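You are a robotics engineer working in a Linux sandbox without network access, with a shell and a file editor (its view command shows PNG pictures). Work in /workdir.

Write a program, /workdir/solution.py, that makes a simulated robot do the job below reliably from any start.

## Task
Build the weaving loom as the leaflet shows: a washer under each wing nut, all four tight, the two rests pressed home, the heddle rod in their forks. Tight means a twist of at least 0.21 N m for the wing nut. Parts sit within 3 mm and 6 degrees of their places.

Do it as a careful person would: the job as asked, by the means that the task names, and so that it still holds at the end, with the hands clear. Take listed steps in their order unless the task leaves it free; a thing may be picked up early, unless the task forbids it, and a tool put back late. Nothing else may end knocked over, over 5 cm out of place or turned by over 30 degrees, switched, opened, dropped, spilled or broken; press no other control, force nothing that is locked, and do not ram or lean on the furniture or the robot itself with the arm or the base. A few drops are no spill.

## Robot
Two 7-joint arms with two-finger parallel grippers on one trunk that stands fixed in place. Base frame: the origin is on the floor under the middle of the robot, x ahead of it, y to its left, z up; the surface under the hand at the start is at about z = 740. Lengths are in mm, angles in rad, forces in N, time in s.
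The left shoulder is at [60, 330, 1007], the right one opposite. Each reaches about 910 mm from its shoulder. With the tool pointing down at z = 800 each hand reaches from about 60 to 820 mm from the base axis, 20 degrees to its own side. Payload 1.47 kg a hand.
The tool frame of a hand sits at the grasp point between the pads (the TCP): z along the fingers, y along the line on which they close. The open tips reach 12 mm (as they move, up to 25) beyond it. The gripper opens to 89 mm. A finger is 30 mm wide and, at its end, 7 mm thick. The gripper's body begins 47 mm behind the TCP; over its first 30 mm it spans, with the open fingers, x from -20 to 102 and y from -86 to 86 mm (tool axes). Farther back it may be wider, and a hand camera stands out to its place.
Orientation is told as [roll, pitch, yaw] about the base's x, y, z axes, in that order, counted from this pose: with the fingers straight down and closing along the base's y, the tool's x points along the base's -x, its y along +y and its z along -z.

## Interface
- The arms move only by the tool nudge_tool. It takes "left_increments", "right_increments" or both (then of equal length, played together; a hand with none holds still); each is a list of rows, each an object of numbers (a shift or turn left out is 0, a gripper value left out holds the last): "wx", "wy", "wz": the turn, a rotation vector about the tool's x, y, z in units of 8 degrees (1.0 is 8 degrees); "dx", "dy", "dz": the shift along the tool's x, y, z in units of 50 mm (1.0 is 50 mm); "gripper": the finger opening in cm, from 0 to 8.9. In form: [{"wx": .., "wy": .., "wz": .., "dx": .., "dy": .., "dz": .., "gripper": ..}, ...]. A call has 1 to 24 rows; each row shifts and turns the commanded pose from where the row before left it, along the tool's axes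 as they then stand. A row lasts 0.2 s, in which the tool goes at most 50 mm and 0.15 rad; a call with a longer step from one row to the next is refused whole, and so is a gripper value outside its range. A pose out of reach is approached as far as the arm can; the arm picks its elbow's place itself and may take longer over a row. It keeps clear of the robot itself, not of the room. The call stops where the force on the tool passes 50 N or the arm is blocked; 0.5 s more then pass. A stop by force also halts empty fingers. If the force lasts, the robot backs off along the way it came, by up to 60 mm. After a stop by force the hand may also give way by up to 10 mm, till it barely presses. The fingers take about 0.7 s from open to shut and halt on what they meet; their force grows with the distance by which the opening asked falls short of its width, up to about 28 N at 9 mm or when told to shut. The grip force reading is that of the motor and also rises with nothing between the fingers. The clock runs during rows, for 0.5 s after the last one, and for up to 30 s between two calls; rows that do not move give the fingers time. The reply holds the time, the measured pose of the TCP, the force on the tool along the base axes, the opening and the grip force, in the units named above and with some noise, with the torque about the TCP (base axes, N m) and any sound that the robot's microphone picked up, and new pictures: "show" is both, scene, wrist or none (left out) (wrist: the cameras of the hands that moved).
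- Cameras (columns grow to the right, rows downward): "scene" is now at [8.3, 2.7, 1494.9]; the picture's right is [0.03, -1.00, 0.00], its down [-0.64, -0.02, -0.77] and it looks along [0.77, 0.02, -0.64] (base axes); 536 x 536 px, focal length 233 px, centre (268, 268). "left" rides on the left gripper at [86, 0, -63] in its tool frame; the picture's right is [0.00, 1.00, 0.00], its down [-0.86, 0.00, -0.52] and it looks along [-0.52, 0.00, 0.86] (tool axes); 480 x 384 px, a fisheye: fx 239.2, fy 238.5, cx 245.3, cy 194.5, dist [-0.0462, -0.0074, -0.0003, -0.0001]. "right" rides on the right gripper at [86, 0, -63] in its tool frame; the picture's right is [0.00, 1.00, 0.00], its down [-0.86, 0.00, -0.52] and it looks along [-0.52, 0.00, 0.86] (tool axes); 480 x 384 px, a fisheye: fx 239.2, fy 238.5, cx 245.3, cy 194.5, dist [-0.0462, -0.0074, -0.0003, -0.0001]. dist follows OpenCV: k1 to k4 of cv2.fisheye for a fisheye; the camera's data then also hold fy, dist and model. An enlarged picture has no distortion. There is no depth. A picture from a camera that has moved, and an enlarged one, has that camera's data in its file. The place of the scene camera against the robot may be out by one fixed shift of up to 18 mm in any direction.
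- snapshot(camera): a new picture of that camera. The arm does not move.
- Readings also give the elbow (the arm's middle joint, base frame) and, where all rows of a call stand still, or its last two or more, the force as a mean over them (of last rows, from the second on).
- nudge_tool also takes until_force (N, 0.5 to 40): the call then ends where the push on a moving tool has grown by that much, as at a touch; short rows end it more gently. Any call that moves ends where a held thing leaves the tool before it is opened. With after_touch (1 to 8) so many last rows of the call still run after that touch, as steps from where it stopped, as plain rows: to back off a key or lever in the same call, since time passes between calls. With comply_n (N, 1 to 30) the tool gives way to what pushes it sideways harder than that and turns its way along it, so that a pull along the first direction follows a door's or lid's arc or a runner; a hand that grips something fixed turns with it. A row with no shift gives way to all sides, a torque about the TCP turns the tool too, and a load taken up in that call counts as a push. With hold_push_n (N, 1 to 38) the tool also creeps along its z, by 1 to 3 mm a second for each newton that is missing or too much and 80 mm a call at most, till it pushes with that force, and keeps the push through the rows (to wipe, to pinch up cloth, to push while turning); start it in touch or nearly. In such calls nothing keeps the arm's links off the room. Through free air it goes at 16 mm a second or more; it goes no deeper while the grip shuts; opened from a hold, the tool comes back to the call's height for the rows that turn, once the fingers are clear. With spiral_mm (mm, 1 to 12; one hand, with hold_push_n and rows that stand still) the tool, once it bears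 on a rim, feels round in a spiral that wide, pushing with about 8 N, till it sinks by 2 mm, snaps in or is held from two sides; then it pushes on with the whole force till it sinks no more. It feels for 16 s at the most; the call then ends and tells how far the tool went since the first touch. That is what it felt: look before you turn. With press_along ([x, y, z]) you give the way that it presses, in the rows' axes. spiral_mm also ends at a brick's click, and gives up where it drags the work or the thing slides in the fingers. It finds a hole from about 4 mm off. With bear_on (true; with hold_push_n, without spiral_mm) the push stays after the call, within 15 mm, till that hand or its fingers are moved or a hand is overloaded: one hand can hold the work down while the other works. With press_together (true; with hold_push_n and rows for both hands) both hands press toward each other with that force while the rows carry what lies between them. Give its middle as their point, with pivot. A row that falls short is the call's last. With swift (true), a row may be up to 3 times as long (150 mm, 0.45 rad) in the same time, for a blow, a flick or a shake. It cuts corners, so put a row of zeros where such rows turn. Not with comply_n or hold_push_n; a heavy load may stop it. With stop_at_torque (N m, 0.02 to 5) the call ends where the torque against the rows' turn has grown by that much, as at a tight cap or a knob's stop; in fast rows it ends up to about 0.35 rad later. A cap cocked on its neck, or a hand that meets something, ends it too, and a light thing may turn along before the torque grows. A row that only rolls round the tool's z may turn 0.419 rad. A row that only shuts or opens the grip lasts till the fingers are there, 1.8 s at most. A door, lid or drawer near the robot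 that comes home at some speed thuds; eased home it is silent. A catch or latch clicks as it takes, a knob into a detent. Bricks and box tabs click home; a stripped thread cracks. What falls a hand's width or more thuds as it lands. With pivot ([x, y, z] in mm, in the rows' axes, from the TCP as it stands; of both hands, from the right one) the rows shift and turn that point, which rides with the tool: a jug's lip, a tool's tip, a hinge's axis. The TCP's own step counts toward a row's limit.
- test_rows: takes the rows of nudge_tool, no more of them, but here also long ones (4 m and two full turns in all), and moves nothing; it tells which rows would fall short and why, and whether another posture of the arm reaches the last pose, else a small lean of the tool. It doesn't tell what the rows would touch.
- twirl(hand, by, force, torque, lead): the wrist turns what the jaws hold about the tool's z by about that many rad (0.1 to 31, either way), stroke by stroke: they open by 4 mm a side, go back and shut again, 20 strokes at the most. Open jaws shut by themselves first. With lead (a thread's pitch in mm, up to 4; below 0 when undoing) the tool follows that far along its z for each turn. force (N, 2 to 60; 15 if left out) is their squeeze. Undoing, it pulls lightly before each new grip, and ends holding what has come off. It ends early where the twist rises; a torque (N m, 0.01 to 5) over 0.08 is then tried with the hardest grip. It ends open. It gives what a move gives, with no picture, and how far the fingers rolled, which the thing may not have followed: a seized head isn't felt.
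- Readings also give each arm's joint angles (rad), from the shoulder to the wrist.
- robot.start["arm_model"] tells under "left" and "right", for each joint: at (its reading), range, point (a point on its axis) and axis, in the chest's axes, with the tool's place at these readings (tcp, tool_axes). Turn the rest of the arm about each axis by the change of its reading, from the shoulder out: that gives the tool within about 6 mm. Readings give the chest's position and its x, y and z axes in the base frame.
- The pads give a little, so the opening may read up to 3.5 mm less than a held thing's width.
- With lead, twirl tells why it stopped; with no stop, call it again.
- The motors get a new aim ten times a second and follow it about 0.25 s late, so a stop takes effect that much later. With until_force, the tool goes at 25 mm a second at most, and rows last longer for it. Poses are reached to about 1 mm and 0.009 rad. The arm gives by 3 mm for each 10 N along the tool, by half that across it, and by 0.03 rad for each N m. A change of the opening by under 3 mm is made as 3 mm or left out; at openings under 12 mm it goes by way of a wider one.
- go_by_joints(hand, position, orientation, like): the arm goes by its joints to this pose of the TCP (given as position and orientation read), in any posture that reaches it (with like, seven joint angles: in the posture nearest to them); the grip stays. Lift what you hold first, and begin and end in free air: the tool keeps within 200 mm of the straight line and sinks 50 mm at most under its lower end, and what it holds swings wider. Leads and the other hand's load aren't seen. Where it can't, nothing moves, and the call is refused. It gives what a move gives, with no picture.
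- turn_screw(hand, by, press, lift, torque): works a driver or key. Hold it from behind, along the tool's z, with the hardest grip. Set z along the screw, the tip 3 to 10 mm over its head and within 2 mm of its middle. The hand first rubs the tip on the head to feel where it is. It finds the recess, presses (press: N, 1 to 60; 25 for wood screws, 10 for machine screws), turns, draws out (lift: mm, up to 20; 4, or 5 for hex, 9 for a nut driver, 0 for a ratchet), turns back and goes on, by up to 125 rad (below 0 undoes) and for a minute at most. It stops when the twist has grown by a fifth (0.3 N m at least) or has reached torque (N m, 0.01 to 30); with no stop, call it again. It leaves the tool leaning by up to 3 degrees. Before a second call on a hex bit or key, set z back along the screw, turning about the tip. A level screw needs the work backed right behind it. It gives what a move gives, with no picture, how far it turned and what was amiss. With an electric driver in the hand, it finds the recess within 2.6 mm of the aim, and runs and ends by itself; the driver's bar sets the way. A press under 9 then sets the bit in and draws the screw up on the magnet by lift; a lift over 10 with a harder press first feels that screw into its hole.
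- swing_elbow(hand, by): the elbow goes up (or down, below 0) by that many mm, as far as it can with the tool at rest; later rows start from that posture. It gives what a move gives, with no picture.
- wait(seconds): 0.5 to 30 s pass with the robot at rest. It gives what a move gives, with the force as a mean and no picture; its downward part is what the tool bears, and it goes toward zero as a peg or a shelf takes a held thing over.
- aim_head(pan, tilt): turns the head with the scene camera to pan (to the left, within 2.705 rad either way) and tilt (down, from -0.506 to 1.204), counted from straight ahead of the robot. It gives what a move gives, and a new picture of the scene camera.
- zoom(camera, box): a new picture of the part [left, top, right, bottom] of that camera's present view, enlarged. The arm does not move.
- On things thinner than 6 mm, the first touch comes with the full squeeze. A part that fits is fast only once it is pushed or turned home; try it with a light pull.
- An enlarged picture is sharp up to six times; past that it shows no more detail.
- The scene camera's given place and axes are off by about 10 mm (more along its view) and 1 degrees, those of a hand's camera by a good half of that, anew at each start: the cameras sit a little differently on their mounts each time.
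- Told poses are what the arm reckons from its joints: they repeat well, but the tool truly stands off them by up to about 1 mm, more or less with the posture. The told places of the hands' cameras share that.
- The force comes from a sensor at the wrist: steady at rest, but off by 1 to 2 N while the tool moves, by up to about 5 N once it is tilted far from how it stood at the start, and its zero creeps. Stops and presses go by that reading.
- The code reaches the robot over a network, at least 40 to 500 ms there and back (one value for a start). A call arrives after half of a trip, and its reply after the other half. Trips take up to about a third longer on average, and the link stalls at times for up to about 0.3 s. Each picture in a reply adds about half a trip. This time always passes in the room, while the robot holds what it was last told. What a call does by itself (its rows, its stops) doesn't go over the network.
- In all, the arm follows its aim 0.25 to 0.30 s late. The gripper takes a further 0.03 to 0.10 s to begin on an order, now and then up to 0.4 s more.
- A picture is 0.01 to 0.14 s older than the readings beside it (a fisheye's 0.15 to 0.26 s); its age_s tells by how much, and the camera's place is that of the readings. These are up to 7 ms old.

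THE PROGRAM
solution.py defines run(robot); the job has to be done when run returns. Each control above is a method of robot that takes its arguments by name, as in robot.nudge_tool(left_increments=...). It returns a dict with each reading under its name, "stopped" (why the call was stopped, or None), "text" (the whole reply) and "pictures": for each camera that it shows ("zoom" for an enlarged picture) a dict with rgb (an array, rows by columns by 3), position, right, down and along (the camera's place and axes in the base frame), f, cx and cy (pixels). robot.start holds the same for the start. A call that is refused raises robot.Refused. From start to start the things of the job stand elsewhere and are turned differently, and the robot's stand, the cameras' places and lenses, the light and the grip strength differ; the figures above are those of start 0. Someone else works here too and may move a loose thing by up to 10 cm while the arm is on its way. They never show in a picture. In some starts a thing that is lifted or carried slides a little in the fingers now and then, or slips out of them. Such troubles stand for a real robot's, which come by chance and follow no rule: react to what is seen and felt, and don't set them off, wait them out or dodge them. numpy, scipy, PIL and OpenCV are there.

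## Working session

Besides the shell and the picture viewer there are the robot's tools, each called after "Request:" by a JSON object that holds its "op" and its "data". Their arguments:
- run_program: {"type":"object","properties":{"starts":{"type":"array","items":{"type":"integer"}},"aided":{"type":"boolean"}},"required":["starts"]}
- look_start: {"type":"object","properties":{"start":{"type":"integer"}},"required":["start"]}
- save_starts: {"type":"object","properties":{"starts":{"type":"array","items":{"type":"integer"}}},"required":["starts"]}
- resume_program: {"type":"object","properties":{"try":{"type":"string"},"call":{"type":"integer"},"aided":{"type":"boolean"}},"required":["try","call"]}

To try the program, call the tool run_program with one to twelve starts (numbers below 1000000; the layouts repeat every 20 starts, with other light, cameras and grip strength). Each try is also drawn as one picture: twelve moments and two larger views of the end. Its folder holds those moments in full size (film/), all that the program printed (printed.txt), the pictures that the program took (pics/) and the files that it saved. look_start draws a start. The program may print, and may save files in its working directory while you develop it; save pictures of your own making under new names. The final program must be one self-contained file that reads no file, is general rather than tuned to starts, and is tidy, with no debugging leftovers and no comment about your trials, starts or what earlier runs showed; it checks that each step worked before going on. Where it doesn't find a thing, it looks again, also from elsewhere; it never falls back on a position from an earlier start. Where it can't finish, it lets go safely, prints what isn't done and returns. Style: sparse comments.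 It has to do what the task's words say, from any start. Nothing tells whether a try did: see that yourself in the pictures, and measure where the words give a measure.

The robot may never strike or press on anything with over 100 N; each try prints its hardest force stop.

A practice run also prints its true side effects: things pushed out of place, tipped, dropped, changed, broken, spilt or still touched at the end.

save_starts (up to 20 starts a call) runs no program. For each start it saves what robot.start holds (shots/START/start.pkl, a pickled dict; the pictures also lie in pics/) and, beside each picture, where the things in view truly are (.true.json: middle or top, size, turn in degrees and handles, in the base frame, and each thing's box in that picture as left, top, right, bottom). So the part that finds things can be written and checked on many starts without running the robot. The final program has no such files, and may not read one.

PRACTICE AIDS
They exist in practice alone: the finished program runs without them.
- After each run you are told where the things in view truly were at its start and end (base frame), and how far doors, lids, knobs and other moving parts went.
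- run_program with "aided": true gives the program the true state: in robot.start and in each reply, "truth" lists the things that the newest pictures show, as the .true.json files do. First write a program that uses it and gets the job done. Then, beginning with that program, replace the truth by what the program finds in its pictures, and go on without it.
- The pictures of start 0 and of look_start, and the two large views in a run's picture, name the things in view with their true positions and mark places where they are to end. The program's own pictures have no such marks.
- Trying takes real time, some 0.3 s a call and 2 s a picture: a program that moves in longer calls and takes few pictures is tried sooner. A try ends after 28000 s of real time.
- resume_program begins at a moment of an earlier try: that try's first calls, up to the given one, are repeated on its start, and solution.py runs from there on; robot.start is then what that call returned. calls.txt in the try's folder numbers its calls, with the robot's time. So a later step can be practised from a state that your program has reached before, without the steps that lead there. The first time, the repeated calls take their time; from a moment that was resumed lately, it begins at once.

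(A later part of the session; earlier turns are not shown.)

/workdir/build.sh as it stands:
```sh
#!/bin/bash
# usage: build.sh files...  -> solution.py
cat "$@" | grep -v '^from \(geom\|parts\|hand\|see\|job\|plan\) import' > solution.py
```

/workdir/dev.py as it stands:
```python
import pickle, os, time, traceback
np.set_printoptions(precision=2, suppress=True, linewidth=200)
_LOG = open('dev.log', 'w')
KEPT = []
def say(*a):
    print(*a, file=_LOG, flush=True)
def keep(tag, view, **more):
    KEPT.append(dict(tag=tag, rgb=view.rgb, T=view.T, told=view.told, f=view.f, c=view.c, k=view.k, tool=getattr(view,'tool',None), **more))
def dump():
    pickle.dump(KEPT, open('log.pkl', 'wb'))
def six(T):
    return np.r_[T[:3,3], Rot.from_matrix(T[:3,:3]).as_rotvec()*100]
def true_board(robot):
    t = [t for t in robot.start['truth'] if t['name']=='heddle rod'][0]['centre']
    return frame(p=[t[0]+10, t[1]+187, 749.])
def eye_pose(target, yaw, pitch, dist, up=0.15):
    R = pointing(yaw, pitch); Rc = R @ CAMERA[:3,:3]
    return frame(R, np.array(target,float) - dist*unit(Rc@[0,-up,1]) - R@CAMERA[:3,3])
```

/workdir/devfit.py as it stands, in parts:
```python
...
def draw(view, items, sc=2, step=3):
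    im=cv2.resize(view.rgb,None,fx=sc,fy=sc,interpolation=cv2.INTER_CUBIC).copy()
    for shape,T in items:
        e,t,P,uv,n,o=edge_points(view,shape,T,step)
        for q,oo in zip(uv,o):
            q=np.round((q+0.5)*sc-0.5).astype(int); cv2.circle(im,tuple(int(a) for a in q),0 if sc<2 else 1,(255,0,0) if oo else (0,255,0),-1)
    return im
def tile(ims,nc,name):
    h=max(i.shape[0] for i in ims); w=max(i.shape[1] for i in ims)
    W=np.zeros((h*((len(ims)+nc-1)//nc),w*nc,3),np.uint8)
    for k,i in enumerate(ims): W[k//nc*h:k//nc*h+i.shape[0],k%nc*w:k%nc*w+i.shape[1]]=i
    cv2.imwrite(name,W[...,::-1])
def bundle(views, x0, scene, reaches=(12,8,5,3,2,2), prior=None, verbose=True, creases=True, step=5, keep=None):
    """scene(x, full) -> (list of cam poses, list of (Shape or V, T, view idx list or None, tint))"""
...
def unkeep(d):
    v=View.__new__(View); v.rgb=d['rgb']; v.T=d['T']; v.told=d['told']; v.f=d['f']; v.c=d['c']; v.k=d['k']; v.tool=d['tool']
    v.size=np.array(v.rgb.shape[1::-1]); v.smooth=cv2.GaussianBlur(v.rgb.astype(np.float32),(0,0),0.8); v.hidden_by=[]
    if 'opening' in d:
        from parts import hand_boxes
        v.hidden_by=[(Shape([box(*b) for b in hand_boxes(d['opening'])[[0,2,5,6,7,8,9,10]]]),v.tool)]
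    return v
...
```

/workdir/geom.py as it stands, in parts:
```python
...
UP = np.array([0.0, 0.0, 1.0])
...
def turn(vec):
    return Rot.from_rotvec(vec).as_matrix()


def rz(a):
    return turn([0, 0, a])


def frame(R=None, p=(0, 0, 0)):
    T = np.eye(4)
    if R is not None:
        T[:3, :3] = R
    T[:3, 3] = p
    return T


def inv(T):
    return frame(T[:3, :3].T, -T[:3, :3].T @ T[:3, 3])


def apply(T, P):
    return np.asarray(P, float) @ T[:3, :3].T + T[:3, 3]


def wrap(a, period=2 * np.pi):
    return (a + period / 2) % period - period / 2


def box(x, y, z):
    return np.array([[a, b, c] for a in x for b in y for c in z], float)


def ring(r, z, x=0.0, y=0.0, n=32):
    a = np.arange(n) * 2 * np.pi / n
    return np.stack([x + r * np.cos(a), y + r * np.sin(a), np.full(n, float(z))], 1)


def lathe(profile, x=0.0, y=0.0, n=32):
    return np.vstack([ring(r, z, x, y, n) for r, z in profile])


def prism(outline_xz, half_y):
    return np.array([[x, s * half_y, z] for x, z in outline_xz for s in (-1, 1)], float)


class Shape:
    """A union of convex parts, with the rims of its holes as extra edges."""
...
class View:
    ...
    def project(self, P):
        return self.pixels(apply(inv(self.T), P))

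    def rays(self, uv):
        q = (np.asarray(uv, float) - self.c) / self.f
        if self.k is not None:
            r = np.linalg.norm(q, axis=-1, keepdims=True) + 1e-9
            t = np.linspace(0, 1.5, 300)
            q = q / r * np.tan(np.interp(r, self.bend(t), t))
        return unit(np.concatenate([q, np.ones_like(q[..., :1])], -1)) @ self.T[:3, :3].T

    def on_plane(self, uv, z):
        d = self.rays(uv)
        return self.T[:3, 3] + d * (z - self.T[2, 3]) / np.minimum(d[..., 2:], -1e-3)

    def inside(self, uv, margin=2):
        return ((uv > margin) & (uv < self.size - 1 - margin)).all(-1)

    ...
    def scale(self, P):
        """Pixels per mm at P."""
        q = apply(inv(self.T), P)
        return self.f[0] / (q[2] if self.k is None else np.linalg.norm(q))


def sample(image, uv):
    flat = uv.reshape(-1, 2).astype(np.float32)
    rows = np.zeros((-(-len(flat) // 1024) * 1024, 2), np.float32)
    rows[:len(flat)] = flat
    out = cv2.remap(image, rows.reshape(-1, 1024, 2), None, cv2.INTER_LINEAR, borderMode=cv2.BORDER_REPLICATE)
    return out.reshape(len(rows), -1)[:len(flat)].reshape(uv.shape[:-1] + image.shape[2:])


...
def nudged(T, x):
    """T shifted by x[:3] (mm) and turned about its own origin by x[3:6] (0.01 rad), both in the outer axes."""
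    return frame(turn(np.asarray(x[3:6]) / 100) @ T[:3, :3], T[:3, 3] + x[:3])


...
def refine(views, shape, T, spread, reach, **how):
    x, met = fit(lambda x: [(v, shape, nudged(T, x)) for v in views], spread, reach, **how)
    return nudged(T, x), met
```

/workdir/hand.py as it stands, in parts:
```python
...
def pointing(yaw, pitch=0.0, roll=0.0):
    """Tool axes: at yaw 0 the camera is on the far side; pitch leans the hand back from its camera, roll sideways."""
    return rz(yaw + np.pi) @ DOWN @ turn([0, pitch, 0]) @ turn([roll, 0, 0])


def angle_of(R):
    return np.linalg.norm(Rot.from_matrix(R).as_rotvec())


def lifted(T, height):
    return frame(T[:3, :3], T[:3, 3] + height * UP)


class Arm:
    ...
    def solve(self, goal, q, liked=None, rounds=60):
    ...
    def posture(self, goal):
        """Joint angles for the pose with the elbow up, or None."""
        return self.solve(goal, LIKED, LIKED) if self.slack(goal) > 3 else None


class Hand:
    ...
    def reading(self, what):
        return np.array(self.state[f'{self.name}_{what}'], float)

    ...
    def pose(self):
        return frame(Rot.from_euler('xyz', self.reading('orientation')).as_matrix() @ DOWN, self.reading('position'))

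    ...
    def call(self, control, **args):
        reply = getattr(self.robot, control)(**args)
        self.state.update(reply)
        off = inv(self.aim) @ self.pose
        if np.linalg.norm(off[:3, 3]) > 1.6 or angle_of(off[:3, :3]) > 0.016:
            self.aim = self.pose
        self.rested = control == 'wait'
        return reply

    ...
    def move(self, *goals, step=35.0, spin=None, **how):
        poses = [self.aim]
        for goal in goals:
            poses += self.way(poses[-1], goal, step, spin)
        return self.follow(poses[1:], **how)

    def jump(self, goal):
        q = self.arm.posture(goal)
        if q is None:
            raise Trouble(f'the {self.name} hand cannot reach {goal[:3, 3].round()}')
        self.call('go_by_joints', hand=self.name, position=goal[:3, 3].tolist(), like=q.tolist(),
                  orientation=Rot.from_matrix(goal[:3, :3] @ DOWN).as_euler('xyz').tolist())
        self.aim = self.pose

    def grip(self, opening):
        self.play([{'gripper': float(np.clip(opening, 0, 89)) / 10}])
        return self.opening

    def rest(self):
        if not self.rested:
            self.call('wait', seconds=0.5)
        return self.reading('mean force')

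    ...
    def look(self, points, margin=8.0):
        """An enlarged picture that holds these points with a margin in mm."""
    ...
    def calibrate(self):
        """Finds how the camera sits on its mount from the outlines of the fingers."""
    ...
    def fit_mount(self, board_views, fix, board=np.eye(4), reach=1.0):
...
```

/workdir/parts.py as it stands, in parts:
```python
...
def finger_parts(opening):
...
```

View /workdir/tmp/a.png

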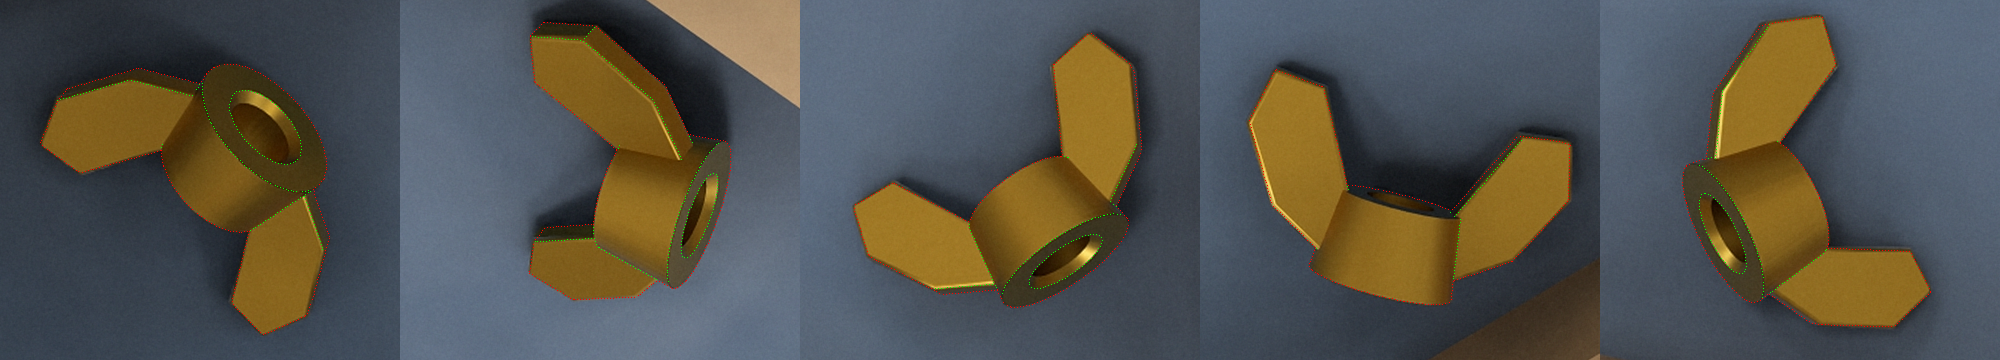

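```bash
cd /workdir && cat > fit_rest.py <<'E'
from devfit import *
L=pickle.load(open('runs/009_start0/log.pkl','rb'))
V=[unkeep(d) for d in L]
def run(idx,T0,mk,q0,name,reaches=(14,10,6,3,2,2),pp=(3,3,1,1,1,5),keep=None):
    views=[V[i] for i in idx]; C0=[v.T.copy() for v in views]; nq=len(q0)
    def scene(x,full):
        cams=[frame(c[:3,:3],c[:3,3]+x[6+nq+3*i:9+nq+3*i]) for i,c in enumerate(C0)]
        parts,rims=mk(x[6:6+nq])
        S=Shape(parts,rims) if full else np.vstack(parts+[r for r,_ in rims])
        return cams,[(S,nudged(T0,x[:6]),None,None)]
    x0=np.r_[np.zeros(6),q0,np.zeros(3*len(idx))]
    xx,items=bundle(views,x0,scene,prior=np.r_[pp,[3]*nq,[0.4]*3*len(idx)],reaches=reaches,verbose=False,keep=keep)
    print(name,'pose',xx[:6],'\n q',xx[6:6+nq],'\n sd',bundle.sd[6:6+nq],'\n cam',np.abs(xx[6+nq:]).max().round(2))
    return [draw(v,[items[0][:2]],1) for v in views]
def rail(q):
    l,w,h,s,r,top,ch,hx,hr,hc=q
    return [box((-l,l),(-w,w),(0,h))]+[lathe([(r,h),(r,top-ch),(r-ch,top)],x) for x in (-s,s)],[(ring(hr,h,x),UP) for x in (-hx,hx)]
ims=run(list(range(24,34))+[39,40],frame(rz(np.radians(11)),[660,229,749]),rail,[140,16,16,119,3,48,0.9,12,4,1],'rail')
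def beam(q):
    l,w,h,s,r,tl,tw,top=q
    return [box((-l,l),(-w,w),(0,h))],[(ring(r,h,x),UP) for x in (-s,s)]
im2=run(list(range(34,39))+[41,42],frame(rz(0),[659,385,749]),beam,[110,15,16,92,3.4,55,5,24],'beam')
def washer(q):
    R,r,t=q
    return [lathe([(R,0),(R,t)],n=24)],[(ring(r,t,n=24),UP)]
im3=run(list(range(14,19)),frame(rz(0),[569,-125,757]),washer,[9,3.3,1.6],'washer')
def rod(q):
    R,l,r,e,c=q
    Rx=frame(turn([0,np.pi/2,0]))
    return [apply(Rx,lathe([(R-c,-l),(R,-l+c),(R,l-c),(R-c,l)])),apply(Rx,lathe([(r-c,-e),(r,-e+c),(r,e-c),(r-c,e)]))],[]
im4=run(list(range(19,24)),frame(rz(0),[679,-67,760]),rod,[11,83,5,107,1],'rod',pp=(0.3,1,0.3,0.01,0.2,0.5))
tile([ims[1],ims[3],ims[6],ims[10],im2[1],im2[3],im2[5],im3[1],im4[1],im4[2]],5,'tmp/a.png')
v=V[13]
for nm,uv in dict(a=(95,241),b=(292,399),c=(449,214),d=(403,171),e=(357,179),f=(314,231),g=(261,186),h=(303,131),i=(304,86),j=(249,40)).items():
    P=v.on_plane(uv,765)-[765,-305,757]; print(nm,(rz(np.radians(50)).T@P)[:2])
for uv in ((84,318),(105,334),(122,265),(147,284),(197,405),(219,422),(237,357),(262,377)):
    P=v.on_plane(uv,757)-[765,-305,757]; print('peg',(rz(np.radians(50)).T@P)[:2])
E
python3 fit_rest.py
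```

```text
rail pose [ 0.95  0.31  0.59 -0.24  0.09  0.19] 
 q [139.99  15.92  19.59 118.13   2.99  46.72   1.02  11.84   3.07   1.  ] 
 sd [0.06 0.01 0.02 0.05 0.   0.03 0.01 0.01 0.   0.9 ] 
 cam 0.76
beam pose [ 1.09  0.32  0.2  -0.21  0.    0.13] 
 q [109.98  14.95  15.72  92.08   3.5   55.     5.    24.  ] 
 sd [0.07 0.01 0.02 0.06 0.   0.9  0.9  0.9 ] 
 cam 1.02
washer pose [ 0.23  0.17  0.84 -0.03 -0.28 -0.13] 
 q [9.12 3.39 0.  ] 
 sd [0.01 0.   0.01] 
 cam 0.25
rod pose [ 0.01 -0.31 -0.36 -0.   -0.18 -0.44] 
 q [ 11.03  82.1    4.97 106.51   0.  ] 
 sd [0.01 0.1  0.   0.11 0.01] 
 cam 0.6
a [20.12 12.35]
b [-19.39  12.17]
c [-18.9  -25.29]
d [ -9.23 -25.55]
e [ -4.67 -20.24]
f [ -4.74 -10.23]
g [  5.81 -10.21]
h [  6.13 -20.34]
i [ 10.16 -25.27]
j [ 20.46 -25.  ]
peg [14.43 24.93]
peg [10.11 24.85]
peg [14.95 13.99]
peg [ 9.89 13.83]
peg [-9.36 24.61]
peg [-14.14  24.56]
peg [-9.28 13.86]
peg [-14.72  13.83]
```

View /workdir/tmp/a.png

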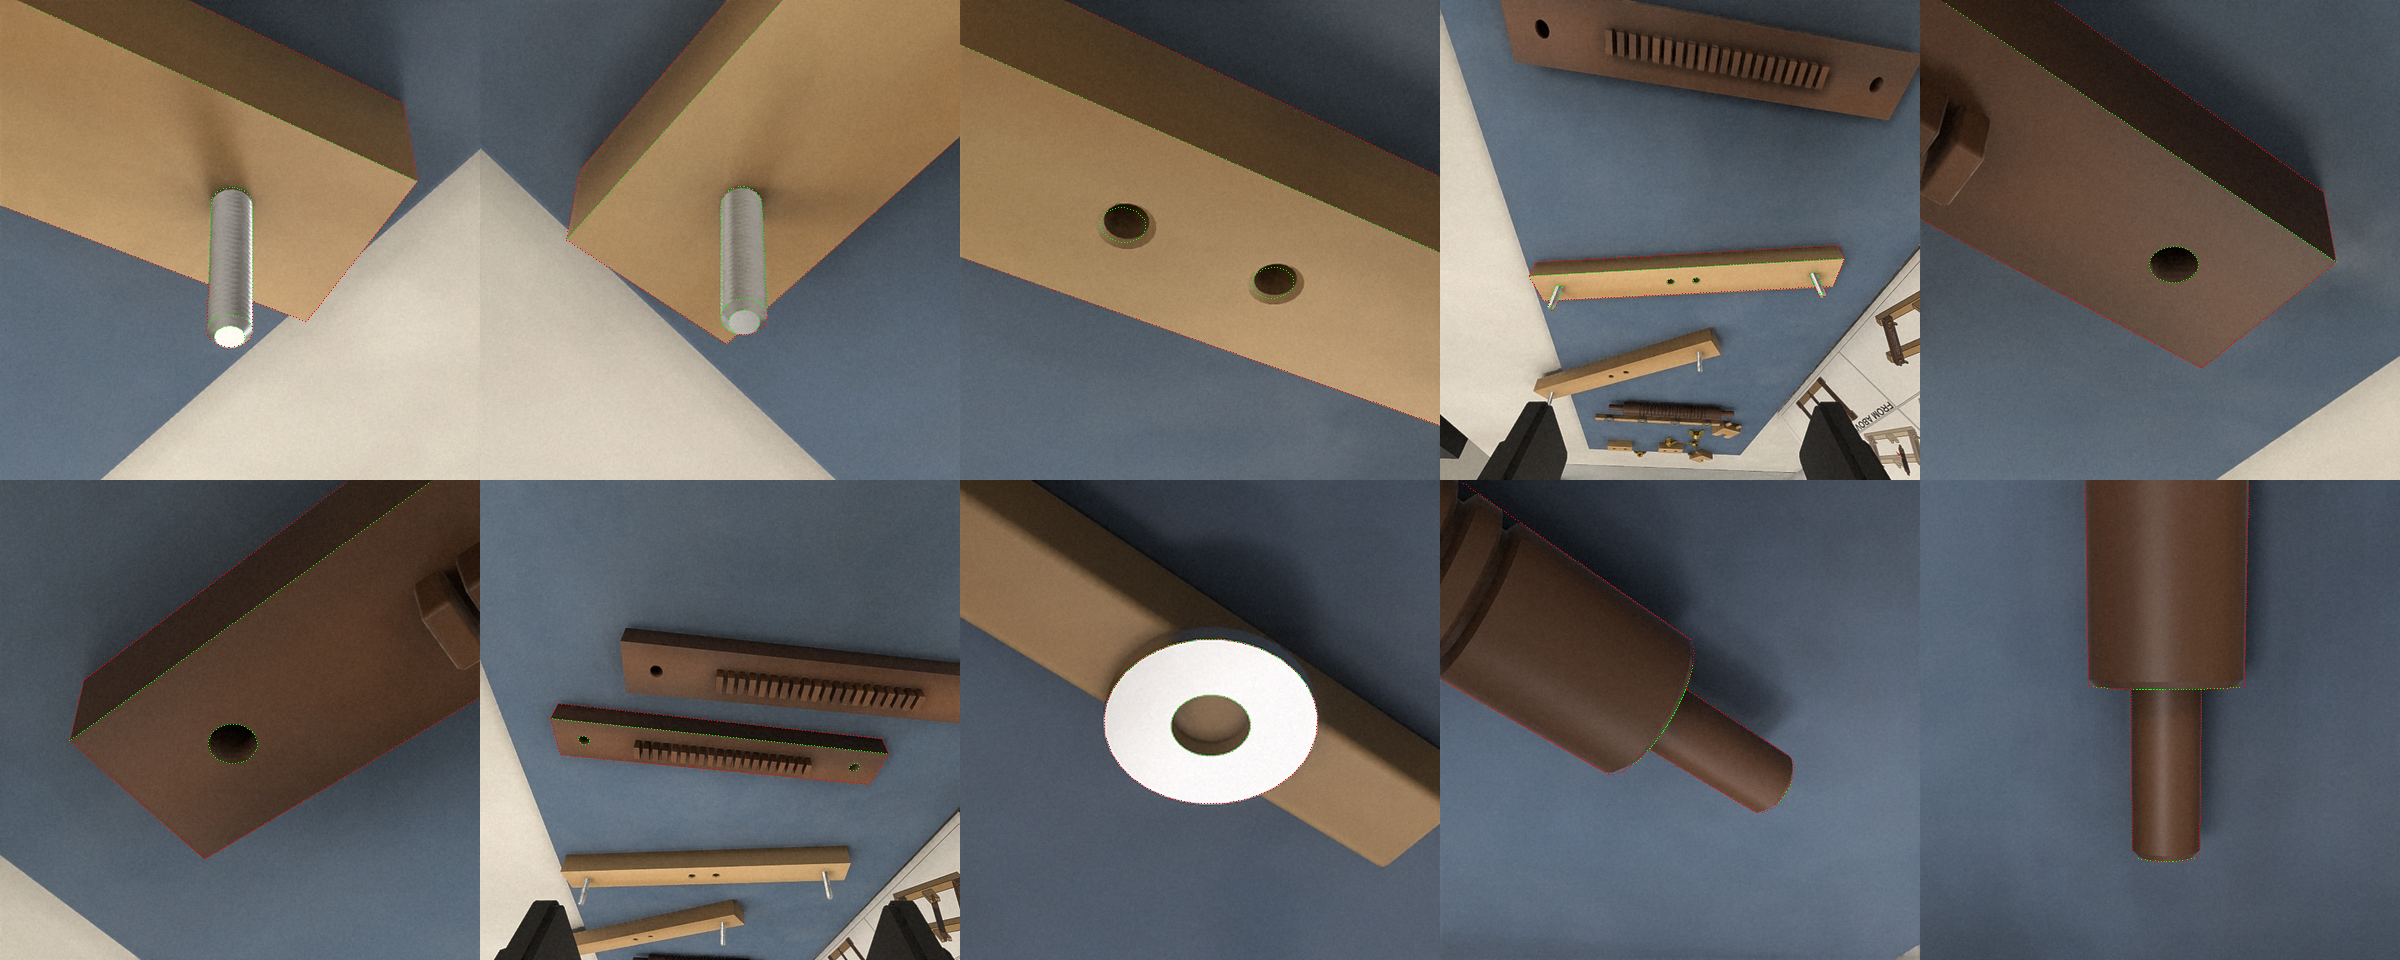

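```bash
cd /workdir
python3 - <<'E'
import cv2,numpy as np
ims=[cv2.resize(cv2.imread(f'/workdir/shots/{i}/pics/000_scene.png')[130:400,60:460],None,fx=1.0,fy=1.0) for i in range(20)]
W=np.vstack([np.hstack(ims[i*5:i*5+5]) for i in range(4)]); cv2.imwrite('/workdir/tmp/a.png',W)
E
```

```text
(no output)
```

View /workdir/tmp/a.png

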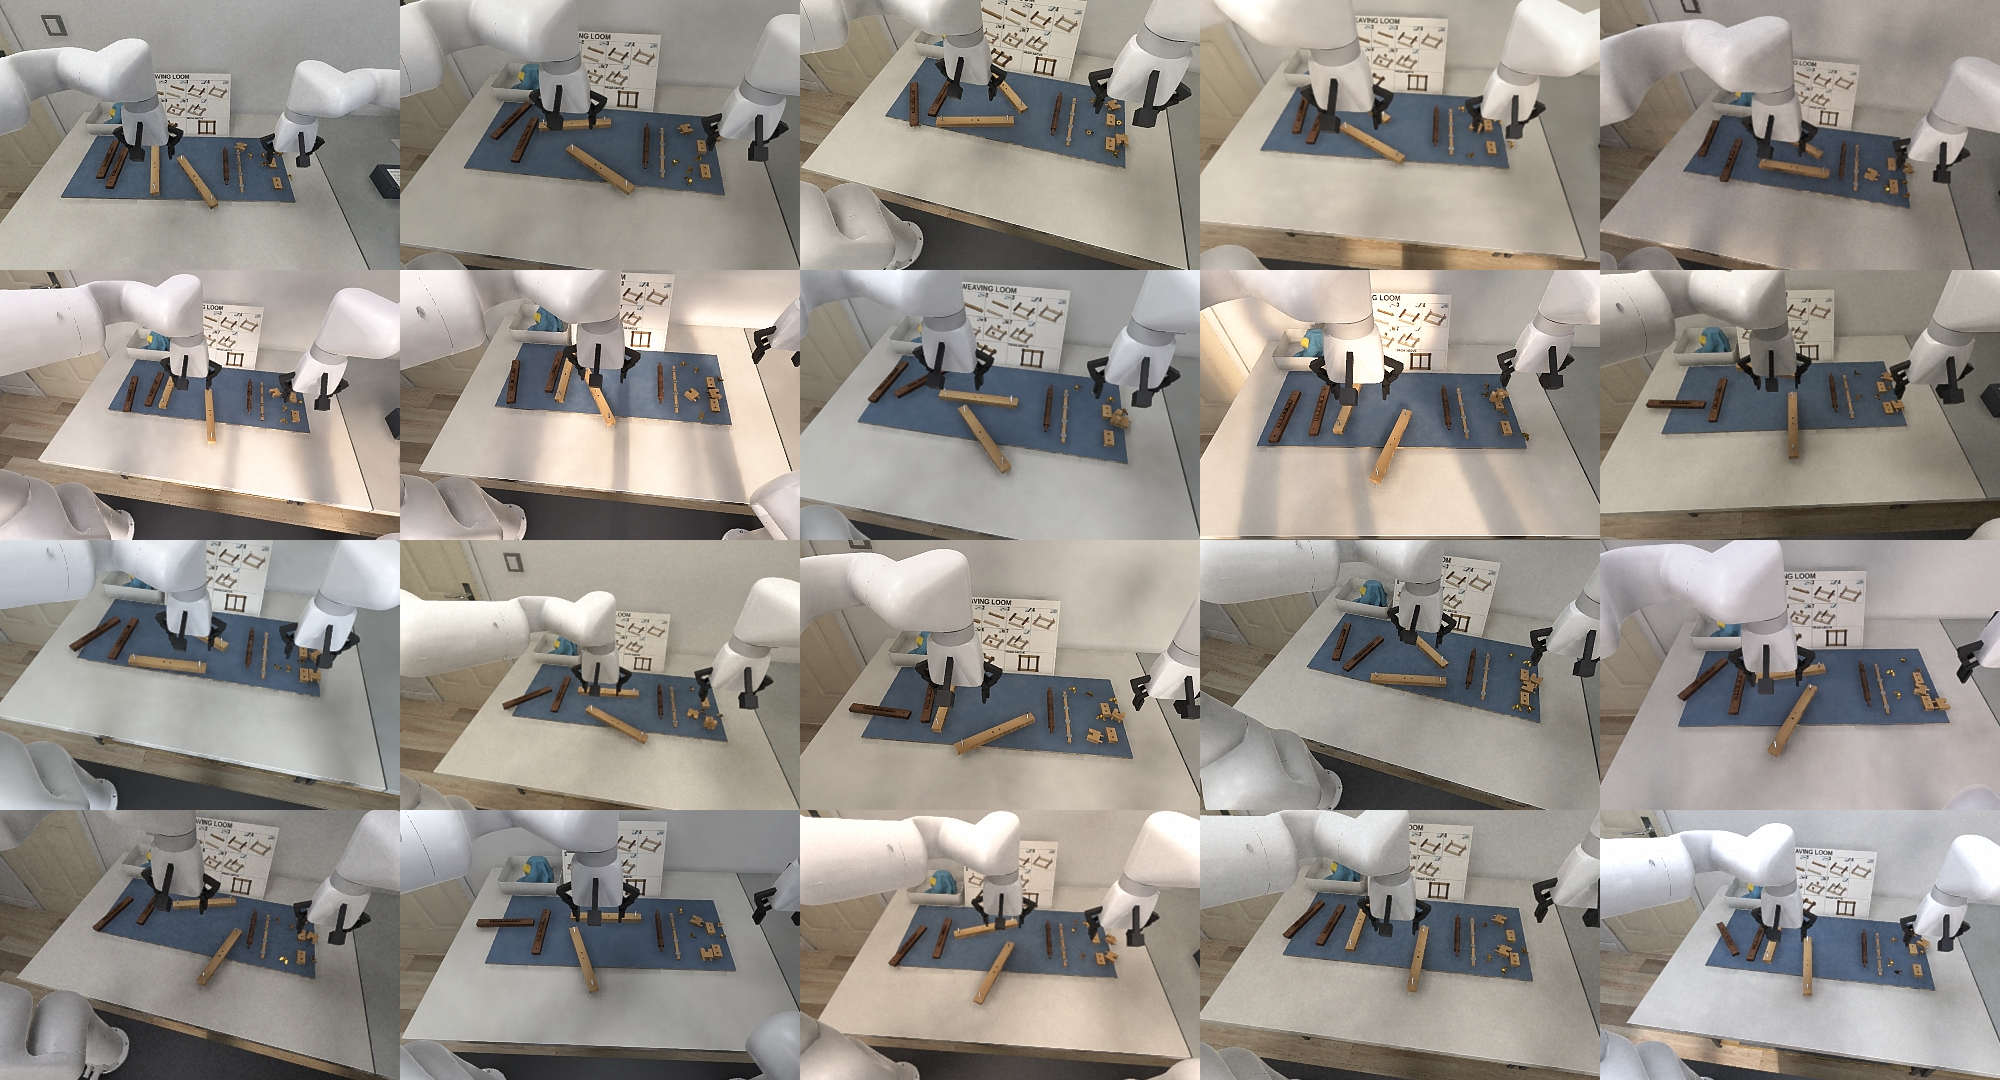

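```bash
cd /workdir && cat >> parts.py <<'E'

STUD_X, HOLE_X, PEG_X = 118.0, 92.0, 12.0
RAIL_H, BEAM_H, STUD_TOP, WASHER_H = 20.0, 16.0, 48.0, 1.6
ALONG_X = frame(turn([0, np.pi / 2, 0]))
WING = np.array([(5.2, 0.9), (12.1, 5.2), (15.9, 12.2), (14.5, 17.4), (9.9, 16.9), (5.0, 7.5)])
PRONG = np.array([(5.5, 22), (20, 22), (20, 38), (10, 38), (5.5, 33)])
NUT_TIP = 12.2

RAIL = Shape([box((-140, 140), (-16, 16), (0, RAIL_H))]
             + [lathe([(3, RAIL_H), (3, STUD_TOP - 1), (2, STUD_TOP)], x, n=20) for x in (-STUD_X, STUD_X)],
             [(ring(3.1, RAIL_H - 0.5, x), UP) for x in (-PEG_X, PEG_X)][:0])
BEAM = Shape([box((-110, 110), (-15, 15), (0, BEAM_H)), box((-55, 55), (-5.5, 5.5), (BEAM_H, 24))],
             [(ring(3.5, BEAM_H, x), UP) for x in (-HOLE_X, HOLE_X)],
             only=lambda P, outline: (P[:, 2] < BEAM_H + 0.1) & ((np.abs(P[:, 0]) > 60) | (np.abs(P[:, 1]) > 10)))
WASHER = Shape([lathe([(9.03, 0), (9.03, WASHER_H)], n=24)], [(ring(3.33, WASHER_H, n=24), UP)])
NUT = Shape([lathe([(7.2, 0), (6.05, 8)], n=28), prism(WING, 1.25), prism(WING * [-1, 1], 1.25)],
            [(ring(4.2, 0, n=24), -UP)], tint=warm)
REST = Shape([box((-20, 20), (-8, 8), (0, 23)), prism(PRONG, 8), prism(PRONG * [-1, 1], 8)]
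             + [lathe([(2.2, -12), (2.9, -11), (2.9, 0)], x, n=16) for x in (-PEG_X, PEG_X)], tint=warm)
ROD = Shape([apply(ALONG_X, lathe([(r - 0.8, -h), (r, 0.8 - h), (r, h - 0.8), (r - 0.8, h)], n=24))
             for r, h in ((11, 82), (5, 107))], tint=warm)
E
cat > see.py <<'E'
from parts import *


def ramp(x, low, high):
    return np.clip((x - low) / (high - low), 0, 1)


def brass(c):
    return ramp(np.log((c[..., 1] + 6) / (c[..., 2] + 6)), 0.45, 0.75)


def silhouette(shape, uv, size):
    """The area that the shape covers, from the pixels of its corners."""
    mask = np.zeros(size[::-1], np.uint8)
    for part in np.split(np.int32(np.round(uv * 16)), np.cumsum([len(p) for p in shape.parts]))[:-1]:
        cv2.fillConvexPoly(mask, cv2.convexHull(part), 1, shift=4)
    return mask


def all_turns(directions=160, rolls=12):
    i = np.arange(directions) + 0.5
    tilt, around = np.arccos(1 - 2 * i / directions), np.pi * (1 + 5 ** 0.5) * i
    return np.concatenate([Rot.from_euler('ZYZ', np.stack([around, tilt, np.full(directions, r)], 1)).as_matrix()
                           for r in np.arange(rolls) * np.pi / rolls])


def crossing(origins, directions, near, pull=1e-3):
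    across = np.eye(3) - directions[:, :, None] * directions[:, None, :]
    return np.linalg.solve(across.sum(0) + pull * np.eye(3), np.einsum('nij,nj->i', across, origins) + pull * near)


def match(views, shape, colour, middle, turns, slack, best=6):
    """The poses, with the shape's middle near that point, whose silhouettes best cover the colour."""
    centre = (shape.V.min(0) + shape.V.max(0)) / 2
    corners = shape.V - centre
    radius = np.linalg.norm(corners, axis=1).max()
    scores, spots = np.zeros(len(turns)), []
    for view in views:
        step = view.scale(middle) * radius / 22
        inner, outer = 26, 26 + int(np.ceil(slack * 22 / radius))
        at = view.project(middle)
        grid = at + step * np.stack(np.meshgrid(*[np.arange(-outer, outer + 1)] * 2), -1)
        level = cv2.GaussianBlur(2 * colour(view.smooth).astype(np.float32) - 1, (0, 0), max(step / 2.5, 0.3))
        patch = np.float32(sample(level, grid) * view.inside(grid))
        uv = (view.project(middle + corners @ turns.transpose(0, 2, 1)) - at) / step + inner
        found = [cv2.minMaxLoc(cv2.matchTemplate(patch, np.float32(silhouette(shape, q, (2 * inner + 1,) * 2)), cv2.TM_CCORR))
                 for q in uv]
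        scores += [f[1] for f in found]
        spots.append(view.rays(at + step * (np.array([f[3] for f in found]) + inner - outer)))
    poses, eyes = [], np.array([v.T[:3, 3] for v in views])
    for k in np.argsort(-scores):
        if all(abs(turns[k][:, 0] @ T[:3, 0]) < 0.93 or turns[k][:, 2] @ T[:3, 2] < 0.93 for T in poses):
            p = crossing(eyes, np.array([s[k] for s in spots]), middle)
            poses.append(frame(turns[k], p - turns[k] @ centre))
            if len(poses) == best:
                break
    return poses
E
cat > t_nut.py <<'E'
from devfit import *
from see import *
import time
L=pickle.load(open('runs/009_start0/log.pkl','rb'))
V=[unkeep(d) for d in L]
TU=all_turns()
ims=[]
for idx,c in (((1,3),[691,-229,754]),((5,6),[741,-239,755]),((9,11),[627,-329,748]),((2,),[691,-229,754]),((10,),[627,-329,748])):
    vs=[V[i] for i in idx]; t=time.time()
    ps=match(vs,NUT,brass,np.array(c)+[2.,-2,1],TU,6); t1=time.time()
    out=[refine(vs,NUT,T,[2,2,2,20,20,20],1.5,step=8) for T in ps]
    print(t1-t,time.time()-t1,[round(m,2) for T,m in out])
    T,m=max(out,key=lambda a:a[1]); print(apply(T,[0,0,8.7]),np.degrees(np.arccos(T[2,2])),np.degrees(np.arcsin(T[2,0])),apply(T,NUT.V)[:,2].min())
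    ims+=[draw(v,[(NUT,T)],1)[60:420,40:440] for v in vs]
tile(ims,4,'tmp/a.png')
E
python3 t_nut.py
```

```text
2.2774317264556885 0.3385579586029053 [np.float64(0.77), np.float64(0.27), np.float64(0.77), np.float64(0.19), np.float64(0.33), np.float64(0.15)]
[ 690.56 -229.05  753.21] 115.80271791865228 -0.10071034582895609 748.0678291006626
2.327181816101074 0.35097527503967285 [np.float64(0.7), np.float64(0.7), np.float64(0.51), np.float64(0.18), np.float64(0.32), np.float64(0.27)]
[ 740.82 -238.41  753.55] 99.31461682000955 -9.636164032776895 747.7036011476387
2.124692916870117 0.3324122428894043 [np.float64(0.23), np.float64(0.81), np.float64(0.15), np.float64(0.17), np.float64(0.19), np.float64(0.17)]
[ 627.23 -328.42  747.28] 146.22584283919437 -0.1650450831050661 739.3109612026393
1.059842824935913 0.15097665786743164 [np.float64(0.98), np.float64(0.29), np.float64(0.98), np.float64(0.29), np.float64(0.41), np.float64(0.32)]
[ 690.93 -229.33  753.64] 116.09754153510616 -0.9606754465384809 748.4477117312023
1.0745618343353271 0.16405391693115234 [np.float64(0.27), np.float64(0.88), np.float64(0.21), np.float64(0.86), np.float64(0.25), np.float64(0.23)]
[ 627.67 -328.73  748.31] 146.2645438736612 0.3033020876863063 740.2999687210823
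```

```bash
cd /workdir && python3 - <<'E'
s=open('hand.py').read()
s=s.replace('''    def jump(self, goal):''','''    def settle(self, goal, within=0.3, lever=30.0):
        """Goes to the pose and works off what the joints leave short."""
        self.move(goal, step=12)
        for _ in range(5):
            self.rest()
            off = goal @ inv(self.pose)
            miss = goal[:3, 3] - self.pose[:3, 3]
            if max(np.linalg.norm(miss), lever * angle_of(off[:3, :3])) < within:
                break
            self.move(frame(off[:3, :3] @ self.aim[:3, :3], self.aim[:3, 3] + miss))

    def shift(self, by, step=12.0, **how):
        return self.move(frame(self.aim[:3, :3], self.aim[:3, 3] + by), step=step, **how)

    def jump(self, goal):''')
s=s.replace("np.linalg.norm(off[:3, 3]) > 1.6 or angle_of(off[:3, :3]) > 0.016","np.linalg.norm(off[:3, 3]) > 2.5 or angle_of(off[:3, :3]) > 0.025")
open('hand.py','w').write(s)
E
cat >> dev.py <<'E'
def truth_of(robot, name, near):
    c=[t for t in robot.start['truth'] if t['name']==name]
    return min(c,key=lambda t: np.linalg.norm(np.array(t['centre'])[:2]-near[:2]))
def low_point(T, opening):
    return apply(T, np.vstack(finger_parts(opening)))[:,2].min()
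def rep(h, tag, r=None):
    say(tag, 't', h.state['time_s'], 'pos', h.pose[:3,3], 'aim', h.aim[:3,3], 'w', h.opening, 'gf', h.reading('grip_force'), 'F', h.reading('wrist_force'), 'M', h.reading('ft_torque'), '' if r is None else r['stopped'])
E
cat > prog.py <<'E'
def run(robot):
    try: main(robot)
    except Exception: say(traceback.format_exc())
    dump()
def main(robot):
    t0=time.time()
    st = dict(robot.start); L, R = Hand(robot, st, 'left'), Hand(robot, st, 'right')
    L.jump(frame(pointing(0),[400,480,1000]))
    R.calibrate(); say(six(R.fix))
    B=frame(p=[689,120,749.]); vs=[]
    for P,yaw,pitch in (([-140,-400,0],0,0.1),([-100,-390,0],1.6,-0.2),([-100,-390,0],-1.6,-0.2),([-100,-390,0],2.7,0.1)):
        T=eye_pose(apply(B,P),yaw,pitch,170); R.jump(lifted(T,40)); R.move(T)
        vs.append(R.look(apply(B,P),70)); keep('board',vs[-1],opening=R.opening)
    R.fix,B,met=R.fit_mount(vs,R.fix,B,3); say(six(R.fix),six(B),met)
    TU=all_turns()
    def see(tag,P,yaw,size,pitch=0.2,dist=135):
        T=eye_pose(P,yaw,pitch,dist); T[2,3]=max(T[2,3],815)
        R.jump(lifted(T,50)); R.move(T); v=R.look(P,size); keep(tag,v,opening=R.opening); return v
    def inhand(tag,size=26):
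        v=R.look(apply(R.pose,[0,0,20]),size); keep(tag,v,opening=R.opening); return v
    # touch
    for pitch in (0,0.5):
        T=frame(pointing(0,pitch),[600,-200,0]); T[2,3]=749+6-low_point(T,25)
        R.jump(lifted(T,70)); R.grip(25); R.settle(T); rep(R,'settled'); say('F',R.rest())
        r=R.shift([0,0,-10],step=0.5,until_force=1.5); rep(R,'touch',r); say(r['text']); say('F',R.rest(),'low',low_point(R.pose,R.opening))
        R.shift([0,0,60],step=30)
    # washer
    W=frame(p=[569,-125,757.])
    v=see('washer',W[:3,3],0,14); W,met=refine([v],WASHER,W,[2,2,0.3,0,0,0],2); say('washer',six(W),met)
    T=frame(pointing(0),W[:3,3]+[0,0,25.4-3.5]); R.grip(28); R.move(lifted(T,30)); R.settle(lifted(T,7)); R.settle(T); rep(R,'at washer')
    inhand('open'); R.grip(0); rep(R,'closed'); R.shift([0,0,40]); rep(R,'lifted'); v=inhand('washer held')
    Wh,met=refine([v],WASHER,R.pose@inv(T)@W,[2,2,2,10,10,0],2); say('in hand',six(inv(R.pose)@Wh),six(inv(T)@W),met)
    T=frame(pointing(0),[600,-200,749+25.4+1]); R.move(lifted(T,40)); R.settle(T); R.grip(28); R.shift([0,0,40])
    W=frame(p=[600,-200,749.])
    for height in (0.5,-0.5):
        v=see('flat',W[:3,3],0,20); W,met=refine([v],WASHER,W,[2,2,0.3,0,0,0],3); say('flat washer',six(W),met)
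        T=frame(pointing(0),W[:3,3]+[0,0,25.4+height]); R.grip(26); R.move(lifted(T,30)); R.settle(lifted(T,4)); R.move(T,step=2); R.rest(); rep(R,'at flat')
        R.grip(0); rep(R,'closed'); inhand('flat closed'); R.shift([0,0,30]); rep(R,'lifted'); v=inhand('flat held')
        R.move(lifted(T,2),step=10); R.grip(28); R.shift([0,0,40])
    say('real',time.time()-t0)
    # nut
    def nut(P,yaw):
        v=see('nut',P,yaw,30); out=[refine([v],NUT,T,[3,3,3,20,20,20],1.5,step=8) for T in match([v],NUT,brass,np.array(P,float),TU,18)]
        N,met=max(out,key=lambda a:a[1]); say('nut',N[:3,3],'tilt',np.degrees(np.arccos(N[2,2])),'low',apply(N,NUT.V)[:,2].min(),met); return N
    N=nut([691,-229,754],0.6); tip=apply(N,[0,0,NUT_TIP]); yaw=wrap(np.arctan2(N[1,0],N[0,0])+np.pi/2,np.pi)
    T=frame(pointing(yaw),[tip[0],tip[1],749+0.6+24.9]); R.grip(42); R.move(lifted(T,40)); R.settle(lifted(T,12)); R.settle(T); rep(R,'at nut')
    R.grip(0); rep(R,'closed'); R.shift([0,0,40]); rep(R,'lifted'); v=inhand('nut held')
    Nh,met=refine([v],NUT,R.pose@inv(T)@N,[2,2,2,10,10,10],2); say('in hand',six(inv(R.pose)@Nh),six(inv(T)@N),met)
    G=inv(R.pose)@Nh
    # wings toward -y at the spot
    w=N[:3,2]; a=wrap(-np.pi/2-np.arctan2(w[1],w[0])); T=frame(rz(a)@T[:3,:3],[430,-100,740+1.2+24.9]); say('yaw',yaw,a)
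    R.shift([0,0,40]); R.move(lifted(T,90)); R.move(lifted(T,10)); R.settle(T); R.grip(42); R.shift([0,0,50])
    N=nut([430,-100,744],np.pi/2); tip=apply(N,[0,0,NUT_TIP]); w=N[:3,2]; yaw=np.arctan2(-w[1],-w[0])
    for pitch in (1.15,):
        Rm=pointing(yaw,pitch); T=frame(Rm,tip-Rm@[-11.5,0,24.9-4.4]); T[2,3]+=740.5-low_point(T,32); say('contact in tool',apply(inv(T),tip),'posture',R.arm.posture(T))
        R.jump(lifted(T,90)); R.move(lifted(T,14)); R.settle(T); rep(R,'at tilted'); inhand('tilted open',35)
        R.grip(0); rep(R,'closed'); R.shift([0,0,40]); rep(R,'lifted'); v=inhand('tilted held',35)
        Nh,met=refine([v],NUT,R.pose@inv(T)@N,[2,2,2,10,10,10],2); say('in hand',six(inv(R.pose)@Nh),six(inv(T)@N),met)
        G=inv(R.pose)@Nh
        T=frame(pointing(yaw,-0.42),[430,-100,0]); T[2,3]=740.6-min(low_point(T,32),apply(T@G,NUT.V)[:,2].min()); say('tilt',np.degrees(np.arccos((T@G)[2,2])),'fingers',low_point(T,32),'nut',apply(T@G,NUT.V)[:,2].min())
        R.shift([0,0,30]); R.move(lifted(T,50)); R.move(lifted(T,8)); R.settle(T); rep(R,'placing'); inhand('placing',35); R.grip(42); inhand('released',35); R.shift([0,0,50])
        N=nut(apply(T@G,[0,0,6])*[1,1,0]+[0,0,746],np.pi/2)
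    say('real',time.time()-t0,st['time_s'])
E
./build.sh geom.py parts.py see.py hand.py dev.py prog.py
```

```text
(no output)
```

Request:
{"op": "run_program", "data": {"starts": [0]}}

```text
start 0: the program ran to its end; ended at 253 s after 216 calls; force stops 2, the hardest at 53 N; side effects: none; picture: runs/010_start0/film.png
truly, at the start (base frame, mm): loom rail middle [660.0, 229.0, 773.0], turned 11.0 degrees; warp beam middle [659.0, 385.0, 761.0], turned 0.0 degrees; warp beam middle [706.0, 442.0, 761.0], turned -179.0 degrees; steel washer middle [569.0, -125.0, 758.0], turned -90.0 degrees; steel washer middle [629.0, -125.0, 758.0], turned -90.0 degrees; steel washer middle [689.0, -125.0, 758.0], turned -90.0 degrees; heddle rod middle [679.0, -67.0, 760.0], turned -90.0 degrees; heddle rest middle [765.0, -305.0, 757.0], turned 50.0 degrees; heddle rest middle [793.0, -139.0, 757.0], turned -25.0 degrees; wing nut middle [741.0, -239.0, 755.0], turned -52.0 degrees; wing nut middle [627.0, -329.0, 748.0], turned -5.0 degrees; wing nut middle [691.0, -229.0, 754.0], turned 126.0 degrees; wing nut middle [738.0, -177.0, 754.0], turned -174.0 degrees; loom rail middle [594.0, 55.0, 773.0], turned 33.0 degrees; work board middle [689.0, 120.0, 751.0], turned -90.0 degrees
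truly, at the end (base frame, mm): loom rail middle [660.0, 229.0, 773.0], turned 11.0 degrees; warp beam middle [659.0, 385.0, 761.0], turned 0.0 degrees; warp beam middle [706.0, 442.0, 761.0], turned -179.0 degrees; steel washer middle [600.0, -199.0, 750.0], turned -90.0 degrees; steel washer middle [629.0, -125.0, 758.0], turned -90.0 degrees; steel washer middle [689.0, -125.0, 758.0], turned -90.0 degrees; heddle rod middle [679.0, -67.0, 760.0], turned -90.0 degrees; heddle rest middle [765.0, -305.0, 757.0], turned 51.0 degrees; heddle rest middle [793.0, -139.0, 757.0], turned -25.0 degrees; wing nut middle [741.0, -239.0, 755.0], turned -52.0 degrees; wing nut middle [627.0, -329.0, 748.0], turned -5.0 degrees; wing nut middle [414.0, -101.0, 749.0], turned -88.0 degrees; wing nut middle [738.0, -178.0, 754.0], turned -174.0 degrees; loom rail middle [594.0, 55.0, 773.0], turned 33.0 degrees; work board middle [689.0, 120.0, 751.0], turned -90.0 degrees
```

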